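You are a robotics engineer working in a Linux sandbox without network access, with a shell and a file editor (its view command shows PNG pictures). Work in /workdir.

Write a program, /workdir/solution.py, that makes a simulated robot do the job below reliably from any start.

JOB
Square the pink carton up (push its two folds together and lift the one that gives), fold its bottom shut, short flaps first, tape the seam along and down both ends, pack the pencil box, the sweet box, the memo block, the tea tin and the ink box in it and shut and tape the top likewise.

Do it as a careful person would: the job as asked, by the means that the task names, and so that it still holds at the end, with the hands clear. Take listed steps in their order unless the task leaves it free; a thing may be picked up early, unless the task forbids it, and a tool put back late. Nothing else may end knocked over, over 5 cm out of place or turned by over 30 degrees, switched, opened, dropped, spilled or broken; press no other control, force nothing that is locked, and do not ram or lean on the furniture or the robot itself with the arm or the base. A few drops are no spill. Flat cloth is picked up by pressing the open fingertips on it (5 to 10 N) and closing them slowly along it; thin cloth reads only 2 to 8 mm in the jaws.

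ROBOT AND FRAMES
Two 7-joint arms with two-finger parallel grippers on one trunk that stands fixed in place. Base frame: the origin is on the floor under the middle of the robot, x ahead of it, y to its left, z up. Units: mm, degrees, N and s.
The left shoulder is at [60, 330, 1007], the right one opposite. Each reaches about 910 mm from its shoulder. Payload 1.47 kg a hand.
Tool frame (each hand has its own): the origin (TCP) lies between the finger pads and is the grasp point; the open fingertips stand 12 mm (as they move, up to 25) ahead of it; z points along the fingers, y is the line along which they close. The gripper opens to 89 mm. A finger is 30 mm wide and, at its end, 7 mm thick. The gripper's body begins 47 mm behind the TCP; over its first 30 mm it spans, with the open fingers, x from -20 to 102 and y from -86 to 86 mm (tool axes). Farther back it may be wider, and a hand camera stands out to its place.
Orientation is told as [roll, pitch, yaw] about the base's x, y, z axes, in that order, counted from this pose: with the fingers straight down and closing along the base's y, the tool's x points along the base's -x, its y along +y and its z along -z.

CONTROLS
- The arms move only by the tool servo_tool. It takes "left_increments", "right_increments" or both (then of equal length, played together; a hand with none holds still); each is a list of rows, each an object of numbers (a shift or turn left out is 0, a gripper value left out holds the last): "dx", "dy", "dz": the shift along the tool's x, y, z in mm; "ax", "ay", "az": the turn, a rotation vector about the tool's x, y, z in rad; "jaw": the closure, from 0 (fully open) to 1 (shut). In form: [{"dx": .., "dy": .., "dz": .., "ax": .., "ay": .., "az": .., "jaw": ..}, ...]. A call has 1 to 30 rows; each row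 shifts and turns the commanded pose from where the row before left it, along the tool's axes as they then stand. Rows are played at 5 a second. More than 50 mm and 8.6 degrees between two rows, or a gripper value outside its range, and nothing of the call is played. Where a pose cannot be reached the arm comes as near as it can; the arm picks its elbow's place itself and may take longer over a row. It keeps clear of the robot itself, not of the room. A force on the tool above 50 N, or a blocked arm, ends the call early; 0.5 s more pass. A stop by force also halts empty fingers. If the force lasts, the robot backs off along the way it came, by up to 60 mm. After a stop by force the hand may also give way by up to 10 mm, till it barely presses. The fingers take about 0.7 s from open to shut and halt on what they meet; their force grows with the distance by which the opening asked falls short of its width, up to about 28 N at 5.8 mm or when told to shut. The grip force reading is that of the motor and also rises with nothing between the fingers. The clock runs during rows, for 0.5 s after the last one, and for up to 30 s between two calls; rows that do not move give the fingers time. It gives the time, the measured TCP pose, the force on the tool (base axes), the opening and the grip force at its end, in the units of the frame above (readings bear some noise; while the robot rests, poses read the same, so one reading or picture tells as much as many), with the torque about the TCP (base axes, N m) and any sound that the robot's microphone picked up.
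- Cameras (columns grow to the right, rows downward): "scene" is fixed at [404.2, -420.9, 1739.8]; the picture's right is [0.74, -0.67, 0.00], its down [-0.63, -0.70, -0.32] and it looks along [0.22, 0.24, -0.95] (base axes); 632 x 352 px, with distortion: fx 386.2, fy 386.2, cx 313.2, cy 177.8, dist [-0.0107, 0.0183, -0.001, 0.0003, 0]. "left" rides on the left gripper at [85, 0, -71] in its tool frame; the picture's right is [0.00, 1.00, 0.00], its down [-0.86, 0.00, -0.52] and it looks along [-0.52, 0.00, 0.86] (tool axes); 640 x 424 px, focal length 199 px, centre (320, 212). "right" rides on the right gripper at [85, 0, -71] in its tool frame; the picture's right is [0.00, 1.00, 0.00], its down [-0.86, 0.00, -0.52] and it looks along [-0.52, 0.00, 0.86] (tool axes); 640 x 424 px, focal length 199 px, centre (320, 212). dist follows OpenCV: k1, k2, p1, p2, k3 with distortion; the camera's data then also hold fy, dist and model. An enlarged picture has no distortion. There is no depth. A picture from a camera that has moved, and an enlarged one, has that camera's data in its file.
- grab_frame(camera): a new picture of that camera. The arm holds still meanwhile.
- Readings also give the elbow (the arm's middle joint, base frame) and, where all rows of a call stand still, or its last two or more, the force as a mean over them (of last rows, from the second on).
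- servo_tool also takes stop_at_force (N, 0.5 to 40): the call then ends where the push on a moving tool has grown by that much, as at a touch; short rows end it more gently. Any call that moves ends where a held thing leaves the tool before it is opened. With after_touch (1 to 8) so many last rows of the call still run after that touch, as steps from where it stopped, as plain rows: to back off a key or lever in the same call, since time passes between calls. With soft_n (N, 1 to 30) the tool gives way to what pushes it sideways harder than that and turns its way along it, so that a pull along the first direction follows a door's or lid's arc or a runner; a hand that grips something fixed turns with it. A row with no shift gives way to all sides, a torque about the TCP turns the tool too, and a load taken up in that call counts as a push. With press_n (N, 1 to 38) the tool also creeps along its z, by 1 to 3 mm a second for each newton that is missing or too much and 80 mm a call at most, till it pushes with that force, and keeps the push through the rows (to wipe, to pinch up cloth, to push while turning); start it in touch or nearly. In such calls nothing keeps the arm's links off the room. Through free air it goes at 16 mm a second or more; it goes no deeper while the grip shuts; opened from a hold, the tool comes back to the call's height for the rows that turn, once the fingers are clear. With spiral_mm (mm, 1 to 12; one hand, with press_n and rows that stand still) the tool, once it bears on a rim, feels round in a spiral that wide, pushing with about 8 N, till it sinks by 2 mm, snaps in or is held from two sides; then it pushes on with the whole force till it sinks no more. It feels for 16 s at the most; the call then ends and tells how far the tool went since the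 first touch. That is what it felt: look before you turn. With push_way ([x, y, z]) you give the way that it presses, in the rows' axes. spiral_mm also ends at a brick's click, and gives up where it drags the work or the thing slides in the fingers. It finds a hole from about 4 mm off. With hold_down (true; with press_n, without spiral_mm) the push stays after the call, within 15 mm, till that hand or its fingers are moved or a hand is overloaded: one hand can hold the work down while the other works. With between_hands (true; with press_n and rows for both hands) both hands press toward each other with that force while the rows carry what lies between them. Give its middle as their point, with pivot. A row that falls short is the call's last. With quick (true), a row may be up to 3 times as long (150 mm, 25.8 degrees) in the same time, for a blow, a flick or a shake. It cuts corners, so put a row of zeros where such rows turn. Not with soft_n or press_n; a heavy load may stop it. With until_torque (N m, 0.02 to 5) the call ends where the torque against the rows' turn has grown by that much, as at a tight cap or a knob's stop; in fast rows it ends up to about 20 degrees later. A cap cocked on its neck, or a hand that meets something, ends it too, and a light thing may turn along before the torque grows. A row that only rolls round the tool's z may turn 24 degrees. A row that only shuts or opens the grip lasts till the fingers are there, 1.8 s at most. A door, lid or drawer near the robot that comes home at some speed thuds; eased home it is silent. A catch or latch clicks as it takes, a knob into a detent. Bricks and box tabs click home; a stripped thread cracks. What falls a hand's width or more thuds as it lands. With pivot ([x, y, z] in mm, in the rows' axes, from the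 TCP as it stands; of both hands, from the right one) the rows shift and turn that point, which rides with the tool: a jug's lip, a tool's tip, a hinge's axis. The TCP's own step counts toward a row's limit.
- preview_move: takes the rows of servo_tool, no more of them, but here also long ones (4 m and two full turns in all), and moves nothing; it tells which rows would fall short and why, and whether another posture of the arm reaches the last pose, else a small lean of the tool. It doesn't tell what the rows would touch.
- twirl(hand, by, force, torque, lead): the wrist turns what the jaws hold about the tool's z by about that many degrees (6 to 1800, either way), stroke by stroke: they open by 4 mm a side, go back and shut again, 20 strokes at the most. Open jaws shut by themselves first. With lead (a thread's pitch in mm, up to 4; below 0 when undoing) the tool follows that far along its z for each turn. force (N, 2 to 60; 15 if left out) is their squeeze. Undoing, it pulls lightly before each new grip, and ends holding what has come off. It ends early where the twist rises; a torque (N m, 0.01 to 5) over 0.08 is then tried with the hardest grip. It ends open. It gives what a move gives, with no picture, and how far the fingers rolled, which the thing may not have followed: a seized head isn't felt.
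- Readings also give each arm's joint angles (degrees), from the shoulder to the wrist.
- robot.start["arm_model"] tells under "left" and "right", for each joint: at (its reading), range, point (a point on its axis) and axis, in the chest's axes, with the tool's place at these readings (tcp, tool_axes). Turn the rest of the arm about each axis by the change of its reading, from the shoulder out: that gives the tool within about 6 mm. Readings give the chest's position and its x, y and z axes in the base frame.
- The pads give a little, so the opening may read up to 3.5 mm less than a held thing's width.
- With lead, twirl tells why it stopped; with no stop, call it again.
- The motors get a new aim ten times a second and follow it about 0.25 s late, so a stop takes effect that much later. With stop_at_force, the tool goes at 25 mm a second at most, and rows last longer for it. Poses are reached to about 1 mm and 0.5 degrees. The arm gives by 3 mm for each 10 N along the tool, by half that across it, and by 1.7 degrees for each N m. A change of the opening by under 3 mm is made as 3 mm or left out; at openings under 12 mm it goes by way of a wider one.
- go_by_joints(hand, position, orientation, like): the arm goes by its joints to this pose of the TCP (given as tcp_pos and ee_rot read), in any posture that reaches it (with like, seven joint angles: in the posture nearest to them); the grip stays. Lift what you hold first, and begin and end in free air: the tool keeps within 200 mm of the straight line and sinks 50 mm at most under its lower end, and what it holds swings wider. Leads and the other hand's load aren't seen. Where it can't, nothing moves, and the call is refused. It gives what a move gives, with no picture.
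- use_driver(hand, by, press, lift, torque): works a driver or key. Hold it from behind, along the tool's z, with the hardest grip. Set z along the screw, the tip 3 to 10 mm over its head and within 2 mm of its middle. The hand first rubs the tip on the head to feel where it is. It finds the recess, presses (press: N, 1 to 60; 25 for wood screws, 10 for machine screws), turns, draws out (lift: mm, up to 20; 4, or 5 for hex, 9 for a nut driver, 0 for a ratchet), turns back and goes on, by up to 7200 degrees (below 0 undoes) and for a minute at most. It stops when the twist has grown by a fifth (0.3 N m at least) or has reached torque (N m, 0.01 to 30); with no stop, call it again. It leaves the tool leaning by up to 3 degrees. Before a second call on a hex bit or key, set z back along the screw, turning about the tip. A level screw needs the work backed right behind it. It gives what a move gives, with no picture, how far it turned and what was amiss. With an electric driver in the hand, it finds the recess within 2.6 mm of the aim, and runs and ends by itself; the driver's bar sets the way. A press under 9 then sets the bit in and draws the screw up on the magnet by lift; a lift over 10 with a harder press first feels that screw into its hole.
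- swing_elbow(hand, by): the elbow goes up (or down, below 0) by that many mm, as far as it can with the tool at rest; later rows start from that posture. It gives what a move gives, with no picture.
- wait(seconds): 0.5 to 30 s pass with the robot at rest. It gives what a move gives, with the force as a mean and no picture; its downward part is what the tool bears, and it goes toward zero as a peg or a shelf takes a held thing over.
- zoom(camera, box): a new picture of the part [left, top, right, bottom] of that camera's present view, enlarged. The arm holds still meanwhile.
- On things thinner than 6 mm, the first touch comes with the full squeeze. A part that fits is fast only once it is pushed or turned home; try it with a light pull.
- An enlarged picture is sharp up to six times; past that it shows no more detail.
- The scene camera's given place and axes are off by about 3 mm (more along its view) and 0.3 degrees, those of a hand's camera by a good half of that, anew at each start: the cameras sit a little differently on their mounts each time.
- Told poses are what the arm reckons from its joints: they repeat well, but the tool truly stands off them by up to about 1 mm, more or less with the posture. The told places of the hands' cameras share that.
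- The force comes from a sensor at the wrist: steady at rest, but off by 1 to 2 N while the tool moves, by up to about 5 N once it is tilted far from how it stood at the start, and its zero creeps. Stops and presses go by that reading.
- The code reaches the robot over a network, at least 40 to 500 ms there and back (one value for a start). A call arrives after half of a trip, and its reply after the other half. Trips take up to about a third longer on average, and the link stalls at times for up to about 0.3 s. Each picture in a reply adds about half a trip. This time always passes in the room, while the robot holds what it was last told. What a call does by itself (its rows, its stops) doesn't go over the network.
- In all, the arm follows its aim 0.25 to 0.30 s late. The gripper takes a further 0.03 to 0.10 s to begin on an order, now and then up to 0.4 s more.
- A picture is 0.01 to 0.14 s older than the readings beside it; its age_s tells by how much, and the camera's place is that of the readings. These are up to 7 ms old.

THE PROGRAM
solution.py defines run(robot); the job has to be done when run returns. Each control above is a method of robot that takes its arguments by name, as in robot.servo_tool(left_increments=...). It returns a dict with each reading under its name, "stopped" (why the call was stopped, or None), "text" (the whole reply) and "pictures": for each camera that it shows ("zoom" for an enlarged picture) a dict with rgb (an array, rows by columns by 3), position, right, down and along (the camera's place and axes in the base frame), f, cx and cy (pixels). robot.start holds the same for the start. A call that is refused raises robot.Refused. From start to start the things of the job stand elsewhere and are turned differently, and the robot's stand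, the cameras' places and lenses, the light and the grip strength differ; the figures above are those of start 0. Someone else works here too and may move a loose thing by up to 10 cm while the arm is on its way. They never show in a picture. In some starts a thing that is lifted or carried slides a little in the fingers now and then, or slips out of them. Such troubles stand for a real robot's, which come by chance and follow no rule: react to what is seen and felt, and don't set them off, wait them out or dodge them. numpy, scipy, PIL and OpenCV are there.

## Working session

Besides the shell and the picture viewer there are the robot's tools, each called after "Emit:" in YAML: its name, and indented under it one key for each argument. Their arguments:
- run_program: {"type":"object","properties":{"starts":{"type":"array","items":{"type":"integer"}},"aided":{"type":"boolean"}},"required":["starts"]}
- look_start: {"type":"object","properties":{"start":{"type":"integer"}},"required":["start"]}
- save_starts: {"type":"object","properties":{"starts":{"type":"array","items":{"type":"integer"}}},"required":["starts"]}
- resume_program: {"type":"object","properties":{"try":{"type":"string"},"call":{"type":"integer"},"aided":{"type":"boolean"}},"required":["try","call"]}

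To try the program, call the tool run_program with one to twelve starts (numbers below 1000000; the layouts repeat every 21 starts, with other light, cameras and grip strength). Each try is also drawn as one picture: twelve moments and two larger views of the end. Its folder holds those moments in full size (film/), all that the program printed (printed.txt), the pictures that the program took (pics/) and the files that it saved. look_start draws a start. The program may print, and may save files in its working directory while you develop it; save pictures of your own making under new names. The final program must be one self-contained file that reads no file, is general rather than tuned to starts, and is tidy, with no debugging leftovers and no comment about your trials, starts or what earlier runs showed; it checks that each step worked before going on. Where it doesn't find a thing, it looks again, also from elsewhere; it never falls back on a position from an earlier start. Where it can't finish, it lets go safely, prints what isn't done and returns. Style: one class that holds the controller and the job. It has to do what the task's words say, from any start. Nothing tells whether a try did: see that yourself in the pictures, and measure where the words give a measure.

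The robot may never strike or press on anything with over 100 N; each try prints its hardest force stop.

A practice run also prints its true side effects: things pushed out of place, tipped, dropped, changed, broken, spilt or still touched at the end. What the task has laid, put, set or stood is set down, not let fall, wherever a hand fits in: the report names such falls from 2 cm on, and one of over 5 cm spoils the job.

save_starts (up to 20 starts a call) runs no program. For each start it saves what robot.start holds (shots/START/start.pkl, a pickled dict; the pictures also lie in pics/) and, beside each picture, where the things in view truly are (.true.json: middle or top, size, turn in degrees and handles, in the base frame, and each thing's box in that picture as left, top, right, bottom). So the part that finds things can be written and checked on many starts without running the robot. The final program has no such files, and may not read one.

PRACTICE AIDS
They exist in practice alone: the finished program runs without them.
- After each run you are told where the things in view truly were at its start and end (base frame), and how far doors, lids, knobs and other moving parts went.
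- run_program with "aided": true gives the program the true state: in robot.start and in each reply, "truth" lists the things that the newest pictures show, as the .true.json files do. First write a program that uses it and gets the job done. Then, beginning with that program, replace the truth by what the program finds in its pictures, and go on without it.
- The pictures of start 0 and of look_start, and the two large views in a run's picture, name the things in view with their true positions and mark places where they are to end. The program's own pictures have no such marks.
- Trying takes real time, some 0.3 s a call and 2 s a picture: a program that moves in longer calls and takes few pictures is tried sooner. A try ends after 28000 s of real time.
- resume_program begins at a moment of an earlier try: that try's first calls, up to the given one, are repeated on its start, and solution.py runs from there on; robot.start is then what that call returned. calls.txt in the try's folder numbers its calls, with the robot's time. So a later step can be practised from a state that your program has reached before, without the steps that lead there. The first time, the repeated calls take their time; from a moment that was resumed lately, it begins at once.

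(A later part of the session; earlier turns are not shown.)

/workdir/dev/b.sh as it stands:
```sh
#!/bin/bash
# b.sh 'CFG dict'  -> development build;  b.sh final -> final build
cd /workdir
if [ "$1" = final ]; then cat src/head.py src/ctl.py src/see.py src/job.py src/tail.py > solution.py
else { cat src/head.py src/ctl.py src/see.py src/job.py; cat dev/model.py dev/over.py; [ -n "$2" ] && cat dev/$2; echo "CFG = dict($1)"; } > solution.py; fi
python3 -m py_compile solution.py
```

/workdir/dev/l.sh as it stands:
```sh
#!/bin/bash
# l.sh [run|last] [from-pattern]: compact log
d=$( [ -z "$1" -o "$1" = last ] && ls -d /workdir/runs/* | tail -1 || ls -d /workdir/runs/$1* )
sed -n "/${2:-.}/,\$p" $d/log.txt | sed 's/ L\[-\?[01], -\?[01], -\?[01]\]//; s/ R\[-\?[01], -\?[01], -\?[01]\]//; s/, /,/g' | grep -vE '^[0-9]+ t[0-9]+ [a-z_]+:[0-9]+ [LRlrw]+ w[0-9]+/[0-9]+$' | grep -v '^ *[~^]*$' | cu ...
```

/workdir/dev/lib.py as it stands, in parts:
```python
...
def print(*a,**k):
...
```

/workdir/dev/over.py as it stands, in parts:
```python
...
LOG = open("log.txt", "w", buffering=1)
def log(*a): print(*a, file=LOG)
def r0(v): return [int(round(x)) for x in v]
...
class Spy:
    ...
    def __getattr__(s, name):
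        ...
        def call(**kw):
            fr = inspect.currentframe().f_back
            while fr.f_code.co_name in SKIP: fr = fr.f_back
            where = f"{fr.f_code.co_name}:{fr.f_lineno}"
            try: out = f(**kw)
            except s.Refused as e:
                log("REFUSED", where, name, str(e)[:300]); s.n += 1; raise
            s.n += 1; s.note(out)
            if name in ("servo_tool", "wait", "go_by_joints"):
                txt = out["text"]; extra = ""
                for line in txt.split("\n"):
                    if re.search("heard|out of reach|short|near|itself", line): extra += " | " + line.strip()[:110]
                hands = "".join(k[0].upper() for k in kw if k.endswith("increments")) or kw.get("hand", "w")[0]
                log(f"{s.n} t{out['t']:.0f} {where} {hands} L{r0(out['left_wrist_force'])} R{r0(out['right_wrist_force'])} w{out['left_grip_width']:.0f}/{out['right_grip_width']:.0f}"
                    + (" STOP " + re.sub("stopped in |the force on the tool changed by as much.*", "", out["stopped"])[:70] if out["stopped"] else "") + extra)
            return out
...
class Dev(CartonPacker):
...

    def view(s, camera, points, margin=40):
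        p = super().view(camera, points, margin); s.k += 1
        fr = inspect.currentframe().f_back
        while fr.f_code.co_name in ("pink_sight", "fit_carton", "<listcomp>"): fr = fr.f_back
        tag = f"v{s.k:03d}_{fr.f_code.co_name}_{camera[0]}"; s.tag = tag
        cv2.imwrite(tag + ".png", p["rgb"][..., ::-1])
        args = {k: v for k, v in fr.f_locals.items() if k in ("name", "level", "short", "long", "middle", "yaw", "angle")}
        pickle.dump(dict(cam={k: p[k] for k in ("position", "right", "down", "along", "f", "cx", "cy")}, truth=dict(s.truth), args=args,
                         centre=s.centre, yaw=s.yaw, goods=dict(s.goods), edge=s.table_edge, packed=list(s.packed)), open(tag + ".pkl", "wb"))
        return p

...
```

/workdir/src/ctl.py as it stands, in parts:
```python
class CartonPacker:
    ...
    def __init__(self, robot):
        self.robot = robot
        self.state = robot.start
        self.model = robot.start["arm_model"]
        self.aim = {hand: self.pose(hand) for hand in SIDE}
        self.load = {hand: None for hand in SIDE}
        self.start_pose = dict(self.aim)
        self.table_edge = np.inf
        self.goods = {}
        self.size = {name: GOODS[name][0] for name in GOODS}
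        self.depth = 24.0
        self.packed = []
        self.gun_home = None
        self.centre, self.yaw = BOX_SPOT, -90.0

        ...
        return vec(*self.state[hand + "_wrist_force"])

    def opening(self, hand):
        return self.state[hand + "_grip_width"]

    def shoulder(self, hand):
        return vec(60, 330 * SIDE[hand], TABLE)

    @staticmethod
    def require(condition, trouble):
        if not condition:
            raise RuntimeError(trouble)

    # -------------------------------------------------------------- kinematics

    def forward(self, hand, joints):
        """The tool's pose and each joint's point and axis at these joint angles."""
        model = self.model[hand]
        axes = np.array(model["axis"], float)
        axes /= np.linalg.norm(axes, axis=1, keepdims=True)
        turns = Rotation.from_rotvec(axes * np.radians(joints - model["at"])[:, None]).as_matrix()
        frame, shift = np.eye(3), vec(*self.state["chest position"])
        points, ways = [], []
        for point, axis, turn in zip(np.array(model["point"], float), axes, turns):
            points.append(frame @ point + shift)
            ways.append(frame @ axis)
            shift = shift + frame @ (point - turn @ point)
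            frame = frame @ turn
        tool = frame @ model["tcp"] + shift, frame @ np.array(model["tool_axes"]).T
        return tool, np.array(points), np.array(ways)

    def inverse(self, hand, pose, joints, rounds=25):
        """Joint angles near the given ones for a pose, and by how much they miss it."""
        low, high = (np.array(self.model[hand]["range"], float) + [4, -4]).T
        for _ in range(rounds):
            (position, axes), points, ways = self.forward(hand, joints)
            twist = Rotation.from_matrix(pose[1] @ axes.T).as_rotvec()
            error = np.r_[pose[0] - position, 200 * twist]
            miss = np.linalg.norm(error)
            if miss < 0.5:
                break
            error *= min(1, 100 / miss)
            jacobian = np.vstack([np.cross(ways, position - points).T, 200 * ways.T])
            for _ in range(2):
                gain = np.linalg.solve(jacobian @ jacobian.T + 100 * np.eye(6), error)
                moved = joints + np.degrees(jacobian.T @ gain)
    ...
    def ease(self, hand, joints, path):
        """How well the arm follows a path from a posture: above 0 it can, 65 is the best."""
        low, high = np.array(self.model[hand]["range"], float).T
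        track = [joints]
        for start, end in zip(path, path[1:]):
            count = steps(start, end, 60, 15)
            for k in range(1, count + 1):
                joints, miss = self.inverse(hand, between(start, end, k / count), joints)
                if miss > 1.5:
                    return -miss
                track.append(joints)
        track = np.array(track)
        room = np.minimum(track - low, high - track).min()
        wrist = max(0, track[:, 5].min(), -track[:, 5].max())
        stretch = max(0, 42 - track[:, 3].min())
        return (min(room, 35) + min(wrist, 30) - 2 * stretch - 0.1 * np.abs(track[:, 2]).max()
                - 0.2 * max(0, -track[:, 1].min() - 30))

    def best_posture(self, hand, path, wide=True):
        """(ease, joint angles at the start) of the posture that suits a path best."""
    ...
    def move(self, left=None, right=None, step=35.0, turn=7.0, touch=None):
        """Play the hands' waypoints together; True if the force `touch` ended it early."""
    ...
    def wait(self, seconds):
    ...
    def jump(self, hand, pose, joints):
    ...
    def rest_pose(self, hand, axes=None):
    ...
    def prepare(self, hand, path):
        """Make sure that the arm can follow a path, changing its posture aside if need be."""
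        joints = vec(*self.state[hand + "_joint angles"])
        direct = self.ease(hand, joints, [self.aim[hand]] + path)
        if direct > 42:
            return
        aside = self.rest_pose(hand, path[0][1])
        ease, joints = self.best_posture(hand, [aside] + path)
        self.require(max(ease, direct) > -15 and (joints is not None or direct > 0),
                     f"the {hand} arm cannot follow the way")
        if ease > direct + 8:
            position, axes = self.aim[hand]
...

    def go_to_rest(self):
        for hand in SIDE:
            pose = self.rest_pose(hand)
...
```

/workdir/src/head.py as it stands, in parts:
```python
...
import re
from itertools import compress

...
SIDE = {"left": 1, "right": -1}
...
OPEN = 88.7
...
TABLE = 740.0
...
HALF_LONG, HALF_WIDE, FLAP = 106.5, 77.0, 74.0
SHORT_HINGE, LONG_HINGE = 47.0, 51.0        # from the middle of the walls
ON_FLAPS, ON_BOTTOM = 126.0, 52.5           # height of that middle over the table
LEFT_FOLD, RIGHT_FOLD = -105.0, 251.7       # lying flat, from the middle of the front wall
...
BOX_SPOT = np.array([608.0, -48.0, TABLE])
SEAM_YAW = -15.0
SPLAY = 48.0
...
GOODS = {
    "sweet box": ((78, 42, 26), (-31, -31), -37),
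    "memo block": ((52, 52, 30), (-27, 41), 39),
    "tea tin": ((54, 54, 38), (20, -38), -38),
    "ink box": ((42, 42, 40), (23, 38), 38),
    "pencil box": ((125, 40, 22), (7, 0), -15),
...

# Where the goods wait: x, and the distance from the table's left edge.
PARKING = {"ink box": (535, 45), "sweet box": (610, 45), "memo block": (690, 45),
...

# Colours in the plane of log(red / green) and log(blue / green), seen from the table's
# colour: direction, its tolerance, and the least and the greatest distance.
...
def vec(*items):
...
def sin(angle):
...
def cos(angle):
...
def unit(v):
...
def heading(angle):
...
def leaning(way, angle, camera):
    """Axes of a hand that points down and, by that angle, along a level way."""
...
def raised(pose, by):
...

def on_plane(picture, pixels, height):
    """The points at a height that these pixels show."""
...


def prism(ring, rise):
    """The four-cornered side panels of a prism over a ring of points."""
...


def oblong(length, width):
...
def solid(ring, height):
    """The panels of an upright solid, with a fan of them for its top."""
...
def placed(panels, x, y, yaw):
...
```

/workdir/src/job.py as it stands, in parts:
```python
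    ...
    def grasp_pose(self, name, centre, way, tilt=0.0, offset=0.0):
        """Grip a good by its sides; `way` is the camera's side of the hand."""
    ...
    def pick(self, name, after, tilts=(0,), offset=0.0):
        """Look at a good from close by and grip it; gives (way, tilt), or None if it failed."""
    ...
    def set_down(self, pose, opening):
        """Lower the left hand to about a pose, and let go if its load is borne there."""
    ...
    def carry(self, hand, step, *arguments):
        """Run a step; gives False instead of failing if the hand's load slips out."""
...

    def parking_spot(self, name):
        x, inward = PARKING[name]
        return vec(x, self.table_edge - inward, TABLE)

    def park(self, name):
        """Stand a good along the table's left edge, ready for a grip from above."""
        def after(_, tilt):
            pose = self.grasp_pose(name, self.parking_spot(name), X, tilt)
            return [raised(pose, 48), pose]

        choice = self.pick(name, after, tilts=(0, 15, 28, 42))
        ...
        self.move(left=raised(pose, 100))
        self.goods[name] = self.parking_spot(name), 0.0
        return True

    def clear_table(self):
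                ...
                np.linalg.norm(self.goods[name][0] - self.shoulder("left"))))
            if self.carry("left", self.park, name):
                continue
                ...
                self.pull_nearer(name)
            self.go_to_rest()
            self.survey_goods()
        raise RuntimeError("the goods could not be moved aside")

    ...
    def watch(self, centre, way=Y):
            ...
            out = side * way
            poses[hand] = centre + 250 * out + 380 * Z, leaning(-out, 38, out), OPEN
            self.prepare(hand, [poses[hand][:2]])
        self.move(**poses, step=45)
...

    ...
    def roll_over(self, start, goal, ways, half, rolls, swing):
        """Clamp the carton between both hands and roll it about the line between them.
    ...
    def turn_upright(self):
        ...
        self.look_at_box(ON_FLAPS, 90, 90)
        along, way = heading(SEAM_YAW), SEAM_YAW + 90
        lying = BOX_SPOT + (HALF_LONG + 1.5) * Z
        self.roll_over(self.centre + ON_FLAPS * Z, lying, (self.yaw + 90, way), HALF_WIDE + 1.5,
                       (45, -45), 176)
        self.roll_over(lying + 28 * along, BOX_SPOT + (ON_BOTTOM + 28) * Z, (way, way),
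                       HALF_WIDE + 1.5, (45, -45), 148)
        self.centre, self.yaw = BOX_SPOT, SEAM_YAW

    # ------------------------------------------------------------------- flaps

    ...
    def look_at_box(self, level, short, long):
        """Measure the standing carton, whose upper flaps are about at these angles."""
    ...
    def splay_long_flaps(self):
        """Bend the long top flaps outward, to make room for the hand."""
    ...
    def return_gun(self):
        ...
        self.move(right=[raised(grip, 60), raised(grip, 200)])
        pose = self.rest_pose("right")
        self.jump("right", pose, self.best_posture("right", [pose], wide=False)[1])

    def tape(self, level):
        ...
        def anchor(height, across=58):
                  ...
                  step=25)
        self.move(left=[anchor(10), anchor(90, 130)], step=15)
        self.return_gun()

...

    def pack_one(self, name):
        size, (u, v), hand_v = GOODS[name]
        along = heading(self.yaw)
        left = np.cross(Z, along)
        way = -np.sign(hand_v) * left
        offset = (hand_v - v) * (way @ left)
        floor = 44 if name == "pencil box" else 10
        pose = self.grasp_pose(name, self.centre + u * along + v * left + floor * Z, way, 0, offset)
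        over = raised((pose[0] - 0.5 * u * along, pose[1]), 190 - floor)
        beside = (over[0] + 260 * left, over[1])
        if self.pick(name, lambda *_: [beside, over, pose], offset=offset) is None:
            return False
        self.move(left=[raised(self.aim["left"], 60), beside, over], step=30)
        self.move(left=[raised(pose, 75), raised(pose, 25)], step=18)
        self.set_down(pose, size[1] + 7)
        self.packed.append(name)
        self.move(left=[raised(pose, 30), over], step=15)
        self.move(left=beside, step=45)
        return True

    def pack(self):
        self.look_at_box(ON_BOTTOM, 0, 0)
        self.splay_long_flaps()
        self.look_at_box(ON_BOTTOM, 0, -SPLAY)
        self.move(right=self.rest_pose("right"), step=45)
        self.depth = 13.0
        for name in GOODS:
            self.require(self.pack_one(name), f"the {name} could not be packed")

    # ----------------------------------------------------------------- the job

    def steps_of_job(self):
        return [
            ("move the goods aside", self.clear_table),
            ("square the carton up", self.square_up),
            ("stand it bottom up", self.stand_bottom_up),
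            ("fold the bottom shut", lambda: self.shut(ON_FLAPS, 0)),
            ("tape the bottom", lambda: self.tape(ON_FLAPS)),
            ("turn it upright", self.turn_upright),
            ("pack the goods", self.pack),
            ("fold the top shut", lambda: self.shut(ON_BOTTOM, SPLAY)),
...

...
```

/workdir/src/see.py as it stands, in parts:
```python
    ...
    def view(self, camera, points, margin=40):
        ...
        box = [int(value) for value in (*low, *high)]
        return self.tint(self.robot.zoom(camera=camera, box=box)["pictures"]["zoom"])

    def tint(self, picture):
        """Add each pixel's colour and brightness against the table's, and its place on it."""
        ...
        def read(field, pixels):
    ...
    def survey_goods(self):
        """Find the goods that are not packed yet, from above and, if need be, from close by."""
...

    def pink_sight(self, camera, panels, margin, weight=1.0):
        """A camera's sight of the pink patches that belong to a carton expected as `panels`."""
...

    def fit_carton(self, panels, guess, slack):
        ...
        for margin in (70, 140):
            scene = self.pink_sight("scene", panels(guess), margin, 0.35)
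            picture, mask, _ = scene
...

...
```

View /workdir/m.png

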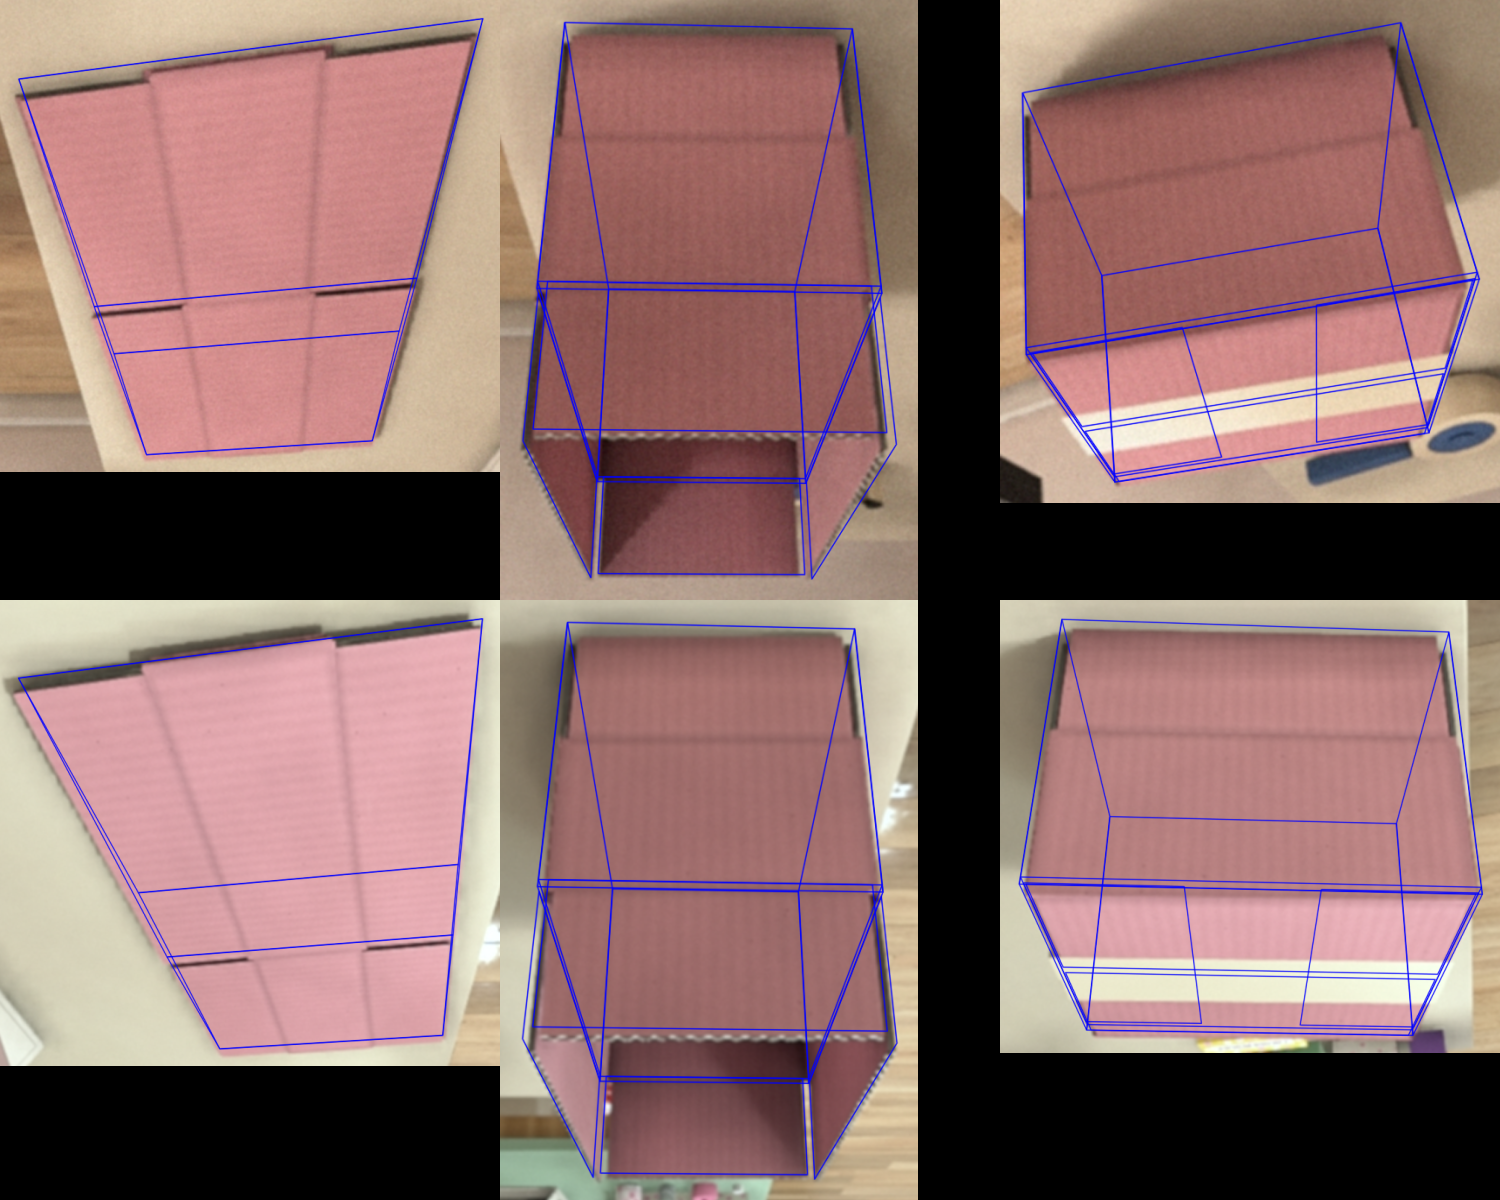

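```bash
cd /workdir; python3 - <<'E'
p='src/see.py'; s=open(p).read()
s=s.replace('''        return self.tint(self.robot.zoom(camera=camera, box=box)["pictures"]["zoom"])
''','''        picture = self.robot.zoom(camera=camera, box=box)["pictures"]["zoom"]
        return self.tint(self.mounted(picture, self.mount[camera]))

    @staticmethod
    def mounted(picture, error):
        """A picture whose camera is shifted (mm) and turned (degrees) along its own axes."""
        axes = np.column_stack([picture["right"], picture["down"], picture["along"]])
        right, down, along = (axes @ Rotation.from_rotvec(np.radians(error[3:])).as_matrix()).T
        return dict(picture, position=picture["position"] + axes @ error[:3],
                    right=right, down=down, along=along)

    def calibrate(self):
        """Find how the hand cameras sit on their mounts, from views of the room in four poses."""
        pictures = {hand: [] for hand in SIDE}
        for x, y, z, yaw, lean in ((440, 330, 330, -45, 45), (520, 220, 260, 5, 40),
                                   (440, 190, 340, 25, 60), (500, 300, 250, -25, 22)):
            poses = {hand: (vec(x, side * y, TABLE + z),
                            leaning(heading(side * yaw), lean, heading(side * yaw)), OPEN)
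                     for hand, side in SIDE.items()}
            self.move(**poses, step=45)
            self.wait(0.6)
            for hand in SIDE:
                pictures[hand].append(self.robot.zoom(camera=hand, box=[80, 0, 560, 300])["pictures"]["zoom"])
        for hand in SIDE:
            self.mount[hand] = self.mount_error(pictures[hand])

    def mount_error(self, pictures):
        """The error of a mount under which the rays to the same spots meet best."""
        sift = cv2.SIFT_create(contrastThreshold=0.015, enable_precise_upscale=True)
        spots = [sift.detectAndCompute(cv2.cvtColor(picture["rgb"], cv2.COLOR_RGB2GRAY), None)
                 for picture in pictures]
        pairs = []
        for i, j in combinations(range(len(pictures)), 2):
            matches = cv2.BFMatcher().knnMatch(spots[i][1], spots[j][1], k=2)
            pixels = np.array([(spots[i][0][best.queryIdx].pt, spots[j][0][best.trainIdx].pt)
                               for best, second in matches if best.distance < 0.8 * second.distance])
            if len(pixels):
                pairs.append((i, j, pixels[np.linalg.norm(pixels[:, 0] - pixels[:, 1], axis=1) > 5]))

        def skews(error):
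            views = [self.mounted(picture, error) for picture in pictures]
            angles = []
            for i, j, pixels in pairs:
                base = views[j]["position"] - views[i]["position"]
                one, two = rays(views[i], pixels[:, 0]), rays(views[j], pixels[:, 1])
                spread = np.hypot(*(np.linalg.norm(np.cross(base, ray), axis=1) for ray in (one, two)))
                angles.append(np.degrees(np.cross(one, two) @ base / spread))
            return np.concatenate(angles)

        error, usual = np.zeros(6), vec(2, 2, 3, 0.25, 0.25, 0.25)
        if pairs:
            for limit in (1.0, 0.3):
                sound = np.abs(skews(error)) < limit
                error = least_squares(lambda error: np.r_[skews(error)[sound] / (limit / 3), error / usual],
                                      error, loss="soft_l1").x
        return error
''')
a=s.index('    @staticmethod\n    def tube_panels'); b=s.index('    def pink_sight')
s=s[:a]+'''    @staticmethod
    def tube_panels(x, y, yaw, angle):
        """The carton lying on its front wall, whose middle is at x, y, and open by an angle."""
        rise = vec(150 * cos(angle), 0, 150 * sin(angle) + 3)
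        left, right = vec(LEFT_FOLD, 0, 1.5), vec(105, 0, 1.5)
        panels = []
        for start, end in ((left, right), (right, right + rise - 3 * X),
                           (right + rise - 3 * X, left + rise), (left + rise, left)):
            for inset, half in ((0, LONG_HINGE), (3, LONG_HINGE + FLAP)):
                near, far = start + inset * unit(end - start), end - inset * unit(end - start)
                panels.append([near - half * Y, far - half * Y, far + half * Y, near + half * Y])
        return placed(np.array(panels), x, y, yaw)

    @staticmethod
    def box_panels(level, x, y, yaw, *angles):
        """The standing carton; the angles are those of its upper flaps, in turn from the far one."""
        walls = oblong(2 * HALF_LONG + 2, 2 * HALF_WIDE + 2) + (level - LONG_HINGE) * Z
        panels = list(solid(walls, LONG_HINGE + SHORT_HINGE))
        for turn, angle in zip(range(0, 360, 90), angles):
            out, across = heading(turn), heading(turn + 90)
            half, span, hinge = ((HALF_WIDE, 102, LONG_HINGE) if turn % 180
                                 else (HALF_LONG, 72, SHORT_HINGE))
            root = half * out + (level + hinge) * Z
            foot = half * out + max(level - hinge - FLAP, 2) * Z
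            for tip in (root + FLAP * (Z * cos(angle) - out * sin(angle)), foot):
                panels.append([root - span * across, root + span * across,
                               tip + span * across, tip - span * across])
        return placed(np.array(panels), x, y, yaw)

'''+s[b:]
s=s.replace('''            scene = self.pink_sight("scene", panels(guess), margin, 0.35)''','''            scene = self.pink_sight("scene", panels(guess), margin, 0.2)''')
open(p,'w').write(s)
p='src/head.py'; s=open(p).read()
s=s.replace("import compress","import combinations, compress")
a=s.index('def on_plane'); b=s.index('def prism')
s=s[:a]+'''def rays(picture, pixels):
    flat = (pixels + 0.5 - vec(picture["cx"], picture["cy"])) / picture["f"]
    ways = flat @ np.array([picture["right"], picture["down"]]) + picture["along"]
    return ways / np.linalg.norm(ways, axis=-1, keepdims=True)


def on_plane(picture, pixels, height):
    """The points at a height that these pixels show."""
    ways = rays(picture, pixels)
    return picture["position"] + ways * ((height - picture["position"][2])
                                         / np.minimum(ways[..., 2:], -1e-3))


'''+s[b:]
open(p,'w').write(s)
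p='src/ctl.py'; s=open(p).read()
s=s.replace('''        self.table_edge = np.inf
''','''        self.mount = {camera: np.zeros(6) for camera in ("scene", *SIDE)}
        self.table_edge = np.inf
''').replace("if direct > 42:","if direct > 50:")
s=s.replace('''    def go_to_rest(self):
        for hand in SIDE:''','''    def go_to_rest(self, hands=SIDE):
        for hand in hands:''')
open(p,'w').write(s)
p='src/job.py'; s=open(p).read()
s=s.replace('''            poses[hand] = centre + 250 * out + 380 * Z, leaning(-out, 38, out), OPEN
''','''            position = np.minimum(centre + 250 * out + 370 * Z, vec(620, np.inf, np.inf))
            poses[hand] = position, leaning(-out, 38, out), OPEN
''')
s=s.replace('''        pose = self.rest_pose("right")
        self.jump("right", pose, self.best_posture("right", [pose], wide=False)[1])
''','''        self.go_to_rest()
''')
s=s.replace('''        self.move(left=[anchor(10), anchor(90, 130)], step=15)''','''        self.move(left=[anchor(10), anchor(90, 130), anchor(130, 280)], step=15)''')
s=s.replace('''            ("move the goods aside", self.clear_table),''','''            ("check the cameras", self.calibrate),
            ("move the goods aside", self.clear_table),''')
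open(p,'w').write(s)
p='dev/over.py'; s=open(p).read()
s=s.replace('''                    if re.search("heard|out of reach|short|near|itself", line): extra += " | " + line.strip()[:110]
''','''                    if re.search("heard|out of reach|short|near|itself", line): extra += " | " + line.strip().replace("hand out of reach, approached as far as the arm can", "OOR")[:110]
                print(s.n, where, r0(out["left_joint angles"]), r0(out["right_joint angles"]), r0(out["left_tcp_pos"]), r0(out["right_tcp_pos"]), file=JOINTS)
''').replace('def log(*a)','JOINTS = open("joints.txt", "w", buffering=1)\ndef log(*a)')
s=s.replace('''    def view(s, camera''','''    def mount_error(s, pictures):
        s.k += 1; pickle.dump(pictures, open(f"cal{s.k}.pkl", "wb"))
        e = super().mount_error(pictures); log("  mount", np.round(e, 2)); return e
    def view(s, camera''')
open(p,'w').write(s)
E
cat > dev/s1.py <<'E'
def parked(d, edge, centre, yaw, rest=True):
    d.table_edge = edge; d.centre, d.yaw = vec(*centre, TABLE), yaw
    for n in GOODS: d.goods[n] = d.parking_spot(n), 0.0
    if rest: d.go_to_rest()
E
dev/b.sh '**{"from":6}, call=163, setup=lambda d: parked(d,496,(612,-43),-15)' s1.py
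```

```text
(no output)
```

Emit:
resume_program:
  try: "035_start2"
  call: 163
  aided: true

```text
start 2: the program ran to its end; ended at 471 s after 16 calls; force stops 0; side effects: none; picture: runs/036_start2/film.png
truly, at the start (base frame, mm): pink carton middle [630.0, -36.0, 742.0], turned -84.0 degrees; pencil box middle [842.0, 185.0, 751.0], turned 14.0 degrees; pink carton inside top [586.0, -41.0, 818.0], turned -84.0 degrees; sweet box middle [531.0, 186.0, 753.0], turned 8.0 degrees; memo block middle [824.0, 79.0, 755.0], turned -78.0 degrees; tea tin middle [704.0, 294.0, 759.0], turned -9.0 degrees; ink box middle [801.0, 277.0, 760.0], turned -114.0 degrees; pink carton back bottom flap middle [558.0, -195.0, 751.0], turned to 0.0 degrees (shut 90.0, open 0.0); pink carton front bottom flap middle [542.0, -46.0, 742.0], turned to 0.0 degrees (shut 90.0, open 0.0); pink carton left bottom flap middle [543.0, -16.0, 748.0], turned to 0.0 degrees (shut 90.0, open 0.0); pink carton back wall middle [647.0, -185.0, 751.0], turned to 178.0 degrees (shut 90.0, open 0.0); pink carton left wall middle [627.0, -6.0, 748.0], turned to 2.0 degrees (shut 90.0, open 0.0); pink carton back top flap middle [735.0, -176.0, 751.0], turned to 0.0 degrees (shut 90.0, open 0.0); pink carton left top flap middle [711.0, 3.0, 748.0], turned to 0.0 degrees (shut 90.0, open 0.0); pink carton front top flap middle [719.0, -27.0, 742.0], turned to 0.0 degrees (shut 90.0, open 0.0)
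truly, at the end (base frame, mm): pink carton middle [595.0, -118.0, 866.0], turned -16.0 degrees; pencil box middle [736.0, 372.0, 751.0], turned 0.0 degrees; pink carton inside top [616.0, -44.0, 911.0], turned -16.0 degrees; sweet box middle [610.0, 451.0, 753.0], turned 0.0 degrees; memo block middle [690.0, 449.0, 755.0], turned -90.0 degrees; tea tin middle [758.0, 450.0, 759.0], turned -29.0 degrees; ink box middle [535.0, 451.0, 760.0], turned -90.0 degrees; pink carton back bottom flap middle [626.0, -7.0, 917.0], turned to 90.3 degrees (shut 90.0, open 0.0); pink carton back wall middle [637.0, 30.0, 866.0], turned to 89.9 degrees (shut 90.0, open 0.0); pink carton front bottom flap middle [606.0, -82.0, 917.0], turned to 90.3 degrees (shut 90.0, open 0.0); pink carton left bottom flap middle [550.0, -26.0, 913.0], turned to 90.0 degrees (shut 90.0, open 0.0); pink carton right bottom flap middle [682.0, -63.0, 913.0], turned to 90.0 degrees (shut 90.0, open 0.0); pink carton left wall middle [513.0, -15.0, 866.0], turned to 90.1 degrees (shut 90.0, open 0.0); pink carton back top flap middle [636.0, 29.0, 778.0], turned to 1.1 degrees (shut 90.0, open 0.0); pink carton right wall middle [719.0, -73.0, 866.0], turned to 90.1 degrees (shut 90.0, open 0.0); pink carton front top flap middle [595.0, -118.0, 778.0], turned to -0.1 degrees (shut 90.0, open 0.0)
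truly, parts that move: pink carton back bottom flap turns from 90 (shut) to 0 (open) degrees: 0 at the start, 0 to 90.3 on the way, 90.3 at the end; pink carton front bottom flap turns from 90 (shut) to 0 (open) degrees: 0 at the start, -0.1 to 90.3 on the way, 90.3 at the end; pink carton left bottom flap turns from 90 (shut) to 0 (open) degrees: 0 at the start, 0 to 143.3 on the way, 90 at the end; pink carton back wall turns from 90 (shut) to 0 (open) degrees: 178 at the start, 45 to 178 on the way, 89.9 at the end; pink carton left wall turns from 90 (shut) to 0 (open) degrees: 2 at the start, 2 to 135 on the way, 90.1 at the end; pink carton back top flap turns from 90 (shut) to 0 (open) degrees: 0 at the start, -0.3 to 1.1 on the way, 1.1 at the end; pink carton left top flap turns from 90 (shut) to 0 (open) degrees: 0 at the start, 0 to 0 on the way, 0 at the end; pink carton front top flap turns from 90 (shut) to 0 (open) degrees: 0 at the start, -0.2 to 0.5 on the way, -0.1 at the end
FAILED RuntimeError('the left hand cannot reach its aim')
```

```bash
cd /workdir; dev/l.sh
```

```text
== STAGE 6 turn it upright after call 168  centre [612,-43,740] yaw -15
  > v003_sight_box_r [616,-44] -16.0 tube90 B[l90 r90 f90 b90] T[l0 r-0 f-0 b1]  e[-3,-2]0.4 [90,89,90,87] q0.75
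175 t469 roll_over:1073 LR w53/54 | left OOR: row 17 (row 17: the arm is stretched; short by 5.0 mm and 6.0 degrees)
,-45),176)
  File "solution.py",line 1073,in roll_over
    self.move(**{hand: [pose(hand,0,110,TABLE + 280) + (53,),
                        pose(hand,0,75,start[2] + 40),pose(hand,0,35,start[2])]
                 for hand in SIDE})
  File "solution.py",line 308,in move
    stop = self.play({hand: rows[hand][:30] for hand in rows},touch)
  File "solution.py",line 346,in play
    self.require(stop or short < 25,f"the {hand} hand cannot reach its aim")
  File "solution.py",line 214,in require
    raise RuntimeError(trouble)
RuntimeError: the left hand cannot reach its aim
  > 04fail front[595,-118,866] yaw-16 tilt90 in[616,-44,911] tube90 B[l90 r90 f90 b90] T[l0 r-0 f-0 b1] 
```

```bash
cd /workdir; python3 - <<'E'
p='src/job.py'; s=open(p).read()
a=s.index('        along, way = heading(SEAM_YAW), SEAM_YAW + 90'); b=s.index('    # ------------------------------------------------------------------- flaps')
s=s[:a]+'''        lying = BOX_SPOT + (HALF_LONG + 1.5) * Z
        self.roll_over(self.centre + ON_FLAPS * Z, lying, (self.yaw + 90, 90), HALF_WIDE + 1.5,
                       (-62, 28), 176)
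        self.roll_over(lying - 28 * X, PACKING_SPOT + (ON_BOTTOM + 28) * Z, (90, 90),
                       HALF_WIDE + 1.5, (-62, 28), 148)
        self.centre, self.yaw = PACKING_SPOT, 0.0

'''+s[b:]
s=s.replace('''    def parking_spot(self, name):
        x, inward = PARKING[name]
        return vec(x, self.table_edge - inward, TABLE)

    def park(self, name):
        """Stand a good along the table's left edge, ready for a grip from above."""
        def after(_, tilt):
            pose = self.grasp_pose(name, self.parking_spot(name), X, tilt)
            return [raised(pose, 48), pose]
''','''    def parking_spot(self, name):
        return vec(PARKING[name], self.table_edge - 45, TABLE)

    def park(self, name, spot):
        """Stand a good on a spot, lengthwise along the table's left edge."""
        def after(_, tilt):
            pose = self.grasp_pose(name, spot, X, tilt)
            return [raised(pose, 48), pose]
''')
s=s.replace("self.goods[name] = self.parking_spot(name), 0.0","self.goods[name] = spot, 0.0")
s=s.replace('''            if self.carry("left", self.park, name):''','''            if self.carry("left", self.park, name, self.parking_spot(name)):''')
a=s.index('    def pack_one(self'); b=s.index('    # ----------------------------------------------------------------- the job')
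s=s[:a]+'''    def pack_one(self, name):
        _, (u, v), hand_v = GOODS[name]
        along = heading(self.yaw)
        left = np.cross(Z, along)
        way = -np.sign(hand_v) * left
        offset = (hand_v - v) * (way @ left)
        floor = 6 + (name == "pencil box") * max(self.size[other][2] for other in GOODS)
        pose = self.grasp_pose(name, self.centre + u * along + v * left + floor * Z, way, 0, offset)
        over = raised((pose[0] - 0.5 * u * along, pose[1]), 175 - floor)
        beside = (over[0] + (200 - hand_v) * left, over[1])
        if self.pick(name, lambda *_: [beside, over, pose], offset=offset) is None:
            return False
        self.move(left=[raised(self.aim["left"], 60), beside, over], step=30)
        self.move(left=[raised(pose, 75), raised(pose, 14)], step=16)
        self.require(self.set_down(pose, self.size[name][1] + 7), f"the {name} found no support")
        self.packed.append(name)
        self.move(left=[raised(pose, 30), over], step=15)
        self.move(left=raised(beside, 30), step=45)
        return True

    def pack(self):
        self.look_at_box(ON_BOTTOM, 0, 0)
        self.splay_long_flaps()
        self.look_at_box(ON_BOTTOM, 0, -SPLAY)
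        self.go_to_rest()
        for name in GOODS:
            for _ in range(6):
                if np.linalg.norm(self.goods[name][0] - self.shoulder("left")) > 720:
                    self.depth = 24.0
                    done = self.carry("left", self.park, name, vec(640, self.table_edge - 45, TABLE))
                else:
                    self.depth = 14.0
                    done = self.carry("left", self.pack_one, name)
                if name in self.packed:
                    break
                if not done:
                    self.go_to_rest()
                    self.survey_goods()
            self.require(name in self.packed, f"the {name} could not be packed")

'''+s[b:]
open(p,'w').write(s)
p='src/head.py'; s=open(p).read()
a=s.index('# Where the goods wait'); b=s.index('# Colours in')
s=s[:a]+'''# Where along the table's left edge the goods wait.
PARKING = {"ink box": 535, "sweet box": 610, "memo block": 690, "tea tin": 757, "pencil box": 861}

'''+s[b:]
s=s.replace("SEAM_YAW = ","PACKING_SPOT = np.array([598.0, -30.0, TABLE])\nSEAM_YAW = ")
open(p,'w').write(s)
p='src/ctl.py'; s=open(p).read()
s=s.replace('''        self.require(max(ease, direct) > -15 and (joints is not None or direct > 0),
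                     f"the {hand} arm cannot follow the way")
        if ease > direct + 8:''','''        self.require(max(ease, direct) > -100, f"the {hand} arm cannot follow the way")
        if ease > direct + 8:''').replace("                    return -miss\n","                    return -100 - miss\n").replace('"""How well the arm follows a path from a posture: above 0 it can, 65 is the best."""','"""How well the arm follows a path from a posture: 65 at best, -100 or less if it cannot."""')
open(p,'w').write(s)
E
sed -i 's/    if rest: d.go_to_rest()/    d.goods["pencil box"] = vec(736, 372, TABLE), 0.0\n    if rest: d.go_to_rest()/' dev/s1.py
dev/b.sh '**{"from":6}, call=163, setup=lambda d: parked(d,496,(612,-43),-15)' s1.py
```

```text
(no output)
```

Emit:
resume_program:
  try: "035_start2"
  call: 163
  aided: true

```text
start 2: the program ran to its end; ended at 936 s after 188 calls; force stops 0; side effects: none; picture: runs/037_start2/film.png
truly, at the start (base frame, mm): pink carton middle [630.0, -36.0, 742.0], turned -84.0 degrees; pencil box middle [842.0, 185.0, 751.0], turned 14.0 degrees; pink carton inside top [586.0, -41.0, 818.0], turned -84.0 degrees; sweet box middle [531.0, 186.0, 753.0], turned 8.0 degrees; memo block middle [824.0, 79.0, 755.0], turned -78.0 degrees; tea tin middle [704.0, 294.0, 759.0], turned -9.0 degrees; ink box middle [801.0, 277.0, 760.0], turned -114.0 degrees; pink carton back bottom flap middle [558.0, -195.0, 751.0], turned to 0.0 degrees (shut 90.0, open 0.0); pink carton front bottom flap middle [542.0, -46.0, 742.0], turned to 0.0 degrees (shut 90.0, open 0.0); pink carton left bottom flap middle [543.0, -16.0, 748.0], turned to 0.0 degrees (shut 90.0, open 0.0); pink carton back wall middle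 [647.0, -185.0, 751.0], turned to 178.0 degrees (shut 90.0, open 0.0); pink carton left wall middle [627.0, -6.0, 748.0], turned to 2.0 degrees (shut 90.0, open 0.0); pink carton back top flap middle [735.0, -176.0, 751.0], turned to 0.0 degrees (shut 90.0, open 0.0); pink carton left top flap middle [711.0, 3.0, 748.0], turned to 0.0 degrees (shut 90.0, open 0.0); pink carton front top flap middle [719.0, -27.0, 742.0], turned to 0.0 degrees (shut 90.0, open 0.0)
truly, at the end (base frame, mm): pink carton middle [635.0, -128.0, 792.0], turned 171.0 degrees; pink carton back top flap middle [655.0, -14.0, 843.0], turned to 90.3 degrees (shut 90.0, open 0.0); pink carton front top flap middle [642.0, -91.0, 843.0], turned to 90.3 degrees (shut 90.0, open 0.0); pink carton right top flap middle [580.0, -41.0, 839.0], turned to 90.0 degrees (shut 90.0, open 0.0); pink carton back wall middle [661.0, 23.0, 792.0], turned to 89.9 degrees (shut 90.0, open 0.0); pink carton left top flap middle [716.0, -64.0, 839.0], turned to 90.0 degrees (shut 90.0, open 0.0); pink carton right wall middle [543.0, -35.0, 792.0], turned to 90.1 degrees (shut 90.0, open 0.0); blue tape gun middle [697.0, -465.0, 769.0], turned 4.0 degrees; pink carton left wall middle [754.0, -70.0, 792.0], turned to 90.1 degrees (shut 90.0, open 0.0)
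truly, parts that move: pink carton back bottom flap turns from 90 (shut) to 0 (open) degrees: 0 at the start, 0 to 90.3 on the way, 90 at the end; pink carton front bottom flap turns from 90 (shut) to 0 (open) degrees: 0 at the start, 0 to 90.3 on the way, 90 at the end; pink carton left bottom flap turns from 90 (shut) to 0 (open) degrees: 0 at the start, 0 to 90 on the way, 89.7 at the end; pink carton back wall turns from 90 (shut) to 0 (open) degrees: 178 at the start, 89.9 to 178 on the way, 89.9 at the end; pink carton left wall turns from 90 (shut) to 0 (open) degrees: 2 at the start, 2 to 90.1 on the way, 90.1 at the end; pink carton back top flap turns from 90 (shut) to 0 (open) degrees: 0 at the start, -75.8 to 90.3 on the way, 90.3 at the end; pink carton left top flap turns from 90 (shut) to 0 (open) degrees: 0 at the start, 0 to 143.4 on the way, 90 at the end; pink carton front top flap turns from 90 (shut) to 0 (open) degrees: 0 at the start, -75.2 to 90.3 on the way, 90.3 at the end
DONE
```

```bash
cd /workdir; dev/l.sh
```

```text
== STAGE 6 turn it upright after call 168  centre [612,-43,740] yaw -15
  > v003_sight_box_r [616,-44] -16.0 tube90 B[l90 r90 f90 b90] T[l0 r-0 f-0 b1]  e[-3,-2]0.1 [90,90,90,88] q0.75
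178 t482 roll_over:1074 LR L[2,10,0] R[-4,-9,1] w54/53
179 t488 roll_over:1077 LR L[0,9,0] R[-1,-9,0] w54/53
180 t490 roll_over:1077 LR L[0,8,3] R[-2,-9,1] w54/53
188 t510 roll_over:1074 LR L[0,10,1] R[-1,-9,1] w54/53
189 t517 roll_over:1077 LR L[-2,10,2] R[0,-9,0] w54/53
190 t518 roll_over:1077 LR L[-1,9,5] R[0,-10,6] w54/54
== STAGE 7 pack the goods after call 192  centre [598,-30,740] yaw 0
  > v006_sight_box_r [599,-29] 0.0 tube90 B[l90 r90 f90 b90] T[l0 r0 f-0 b1]  e[-1,-4]0.7 [1,-5,0,-3] q0.73
198 t537 splay_long_flaps:1154 LR L[-1,-3,3] R[-1,3,4] w44/44
199 t544 splay_long_flaps:1156 w L[-1,-3,2] R[-1,3,3] w44/44
  > v009_sight_box_r [596,-31] 0.0 tube90 B[l90 r90 f90 b90] T[l0 r0 f-43 b-43]  e[0,-2]0.8 [1,-17,-1,-7] q0.73
  > v010_sight_good_l swe[610,451]0 e[-3,2]0
214 t576 set_down:848 L w41/89 STOP row 5 (left hand): 
  > v011_sight_good_l mem[690,449]-90 e[-2,2]-0
224 t602 pack_one:1301 L L[0,-1,-2] w52/89
225 t604 set_down:848 L w52/89 STOP row 6 (left hand): 
  > v012_sight_good_l tea[758,450]-29 e[-2,1]-16
231 t618 pick:838 L L[0,-1,-2] w74/89
234 t628 pack_one:1300 L L[0,-1,-2] w53/89
235 t632 pack_one:1301 L L[0,-1,-2] w53/89
236 t634 set_down:848 L w53/89 STOP row 7 (left hand): 
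  > v013_sight_good_l ink[535,451]-90 e[-2,1]-0
247 t660 set_down:848 L w41/89 STOP row 6 (left hand): 
  > v014_sight_good_l pen[736,372]0 e[-3,1]0
258 t688 set_down:848 L w39/89 STOP row 5 (left hand): 
== STAGE 8 fold the top shut after call 261  centre [596,-31,740] yaw 0
  > v017_sight_box_r [596,-31] 0.0 tube90 B[l90 r90 f90 b90] T[l0 r0 f-43 b-43]  e[0,-1]0.7 [1,-34,-1,-7] q0.76
271 t719 swing_to:1175 R R[-1,0,3] w89/4
  > v020_sight_box_r [608,-49] -90.0 tube90 B[l90 r90 f90 b90] T[l0 r0 f-43 b-43]  e[-3,-2]0.2 [-4,-41,6,-40] q0.80
281 t743 fold_short_flaps:1125 LR L[0,-2,3] R[-1,2,3] w18/18
282 t751 fold_short_flaps:1127 w L[0,-2,3] R[0,2,3] w18/18
  > v023_sight_box_r [609,-49] -90.0 tube90 B[l90 r90 f90 b90] T[l86 r85 f-43 b-43]  e[-3,-3]0.0 [90,-40,90,-41] q0.76
293 t778 swing_to:1175 R R[-2,0,0] w89/4
  > v026_sight_box_r [608,-50] -15.0 tube90 B[l90 r90 f90 b90] T[l86 r85 f-43 b-43]  e[-2,-1]-1.0 [90,-35,90,-43] q0.81
303 t804 fold_long_flaps:1141 LR L[-1,3,6] R[-3,-3,8] w44/45
304 t809 fold_long_flaps:1143 w L[-2,3,7] R[-2,-2,8] w44/43
== STAGE 9 tape the top after call 305  centre [608,-50,740] yaw -15
  > v029_sight_box_r [608,-49] -15.0 tube90 B[l90 r90 f90 b90] T[l87 r87 f52 b52]  e[-2,-3]0.3 [90,49,90,54] q0.82
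  > v030_find_gun_s [597.0,-488.0,769.0] 4.0
  > v031_sight_gun_r [597.0,-488.0,769.0] 4.0
317 t833 take_gun:1218 R R[0,1,-4] w89/22
319 t840 tape:1244 R w89/22 STOP row 4 (right hand): 
320 t842 tape:1247 R R[-1,0,-4] w89/22
321 t847 tape:1263 L R[-1,0,-4] w80/22
322 t850 tape:1264 L L[-3,1,12] R[-1,0,-4] w64/22
323 t853 tape:1267 R L[-2,1,12] R[-1,0,-3] w64/22
324 t856 tape:1268 R L[-2,1,12] R[2,-1,-4] w64/22
325 t859 tape:1269 R L[-2,1,12] R[1,0,-3] w64/22
326 t865 tape:1270 R L[-2,1,12] R[0,0,4] w64/22 | heard: rip,rip
327 t867 tape:1272 L w62/22 STOP row 3 (left hand): the held thing left the tool; the commanded pose is
328 t870 tape:1272 LR R[-1,1,3] w62/22
329 t873 tape:1273 L L[-5,2,15] R[-1,1,3] w64/22
330 t877 tape:1275 R L[-5,2,15] R[0,0,4] w64/22 | heard: rip,rip
331 t880 tape:1275 R L[-5,2,15] R[0,0,3] w64/22 | heard: rip,rip,rip
332 t884 tape:1275 R L[-5,2,16] R[-2,1,4] w64/22 | heard: rip,rip
333 t887 tape:1275 R L[-5,2,15] R[0,0,2] w64/22 | heard: rip,rip
334 t892 tape:1276 R L[0,0,13] R[-14,2,17] w63/22
335 t894 tape:1278 R L[5,-1,10] R[-18,3,16] w64/34
336 t897 tape:1279 R L[4,0,10] R[-19,3,27] w64/35
337 t899 tape:1280 R L[3,0,10] R[-1,2,-2] w64/22
338 t904 tape:1281 R L[1,2,12] R[0,0,-4] w63/22 | heard: snap
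339 t905 tape:1283 L R[-1,0,-4] w62/22 STOP row 3 (left hand): the held thing left the tool; the commanded pose is
340 t910 tape:1283 LR R[-1,0,-4] w62/22
341 t917 return_gun:1222 R R[-1,0,-3] w62/22
342 t919 return_gun:1223 R w62/22 STOP row 7 (right hand): 
  > 32end front[635,-128,792] yaw171 tilt90 in[596,-31,748] tube90 B[l90 r90 f90 b90] T[l90 r90 f90 b90] 
== DONE
```

```bash
cd /workdir; ls runs/037_start2/film; python3 dev/mont.py last 3 'v015*' 'v021*' '32end_[lrz]' 'v031*'; cat dev/g4.py | head -60
```

```text
00_440s.png
01_444s.png
02_498s.png
03_528s.png
04_590s.png
05_622s.png
06_692s.png
07_730s.png
08_812s.png
09_856s.png
10_935s.png
11_936s.png
/workdir/runs/037_start2 6
def run(robot):
    d=Dv(robot)
    d.rep('s');c,a=A(599,-43,T0),rot(Z,-14)@X;s=-a;n=np.cross(Z,a);H=178.5
    P=lambda k,z,lam,y=0:T(c+s*k+(H+z)*Z+y*n,lam,s)
    az=rot(Z,-30)@a;Rl=frame(-Z*cos(35)+az*sin(35),x=Z)
    L=lambda z,j:at(c+s*50+(H+z)*Z,Rl,-16,20)+(j,)
    d.strict=False;d.holding=False;d.cmd['left']=L(-7,.3)[:2]
    d.move(left=L(-13,.3),step=3)
    d.move(right=[P(-140,-50,3,-150),P(-140,-50,3),P(-128,-50,3)]);d.rep('r0',c+170*Z)
    k=-113
    d.move(right=P(k,-50,3),step=2);d.wait(.5)
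    d.move(right=P(k,0,3),step=4)
    d.move(right=[P(k,11,3),P(k+12,12,3)],step=3);d.shot('left','l3')
    d.move(right=[P(k+22,8,3),P(-65,8,8)],step=4);d.rep('r5',c+170*Z);d.shot('left','l5')
    R2=frame(-Z*cos(55)-n*sin(55),x=Z)
    L2=lambda z,y=58:at(c+s*10+y*n+(H+z)*Z,R2,-16,22)
    d.move(left=[L(30,.3)],step=8);d.rep('r6',c+170*Z);d.shot('left','l6')
    d.move(left=[L2(50,90),L2(15)]);d.move(left=L2(-11),step=3);d.shot('left','l7')
    d.move(right=[P(0,8,25),P(60,8,42),P(100,8,52)],step=6,astep=2);d.rep('r8',c+170*Z);d.shot('left','l8')
    d.move(right=[P(112,7,55),P(119,2,55),P(119,-6,55),P(114,-14,55)],step=3);d.shot('left','l9')
    d.move(right=P(114,-50,55),step=4);d.rep('r10',c+170*Z)
    d.move(right=P(114,-50,45),astep=2)
    d.move(right=P(114,-50,35),astep=2);d.rep('r11',c+170*Z)
    d.move(right=P(125,-50,30),astep=2,step=3)
    d.move(right=P(170,-50,30),step=5);d.rep('r12',c+170*Z)
    d.move(right=P(170,0,30,-150),step=15);d.rep('r13',c+170*Z)
    d.move(left=L2(80,120));d.rep('r14',c+170*Z,150)
```

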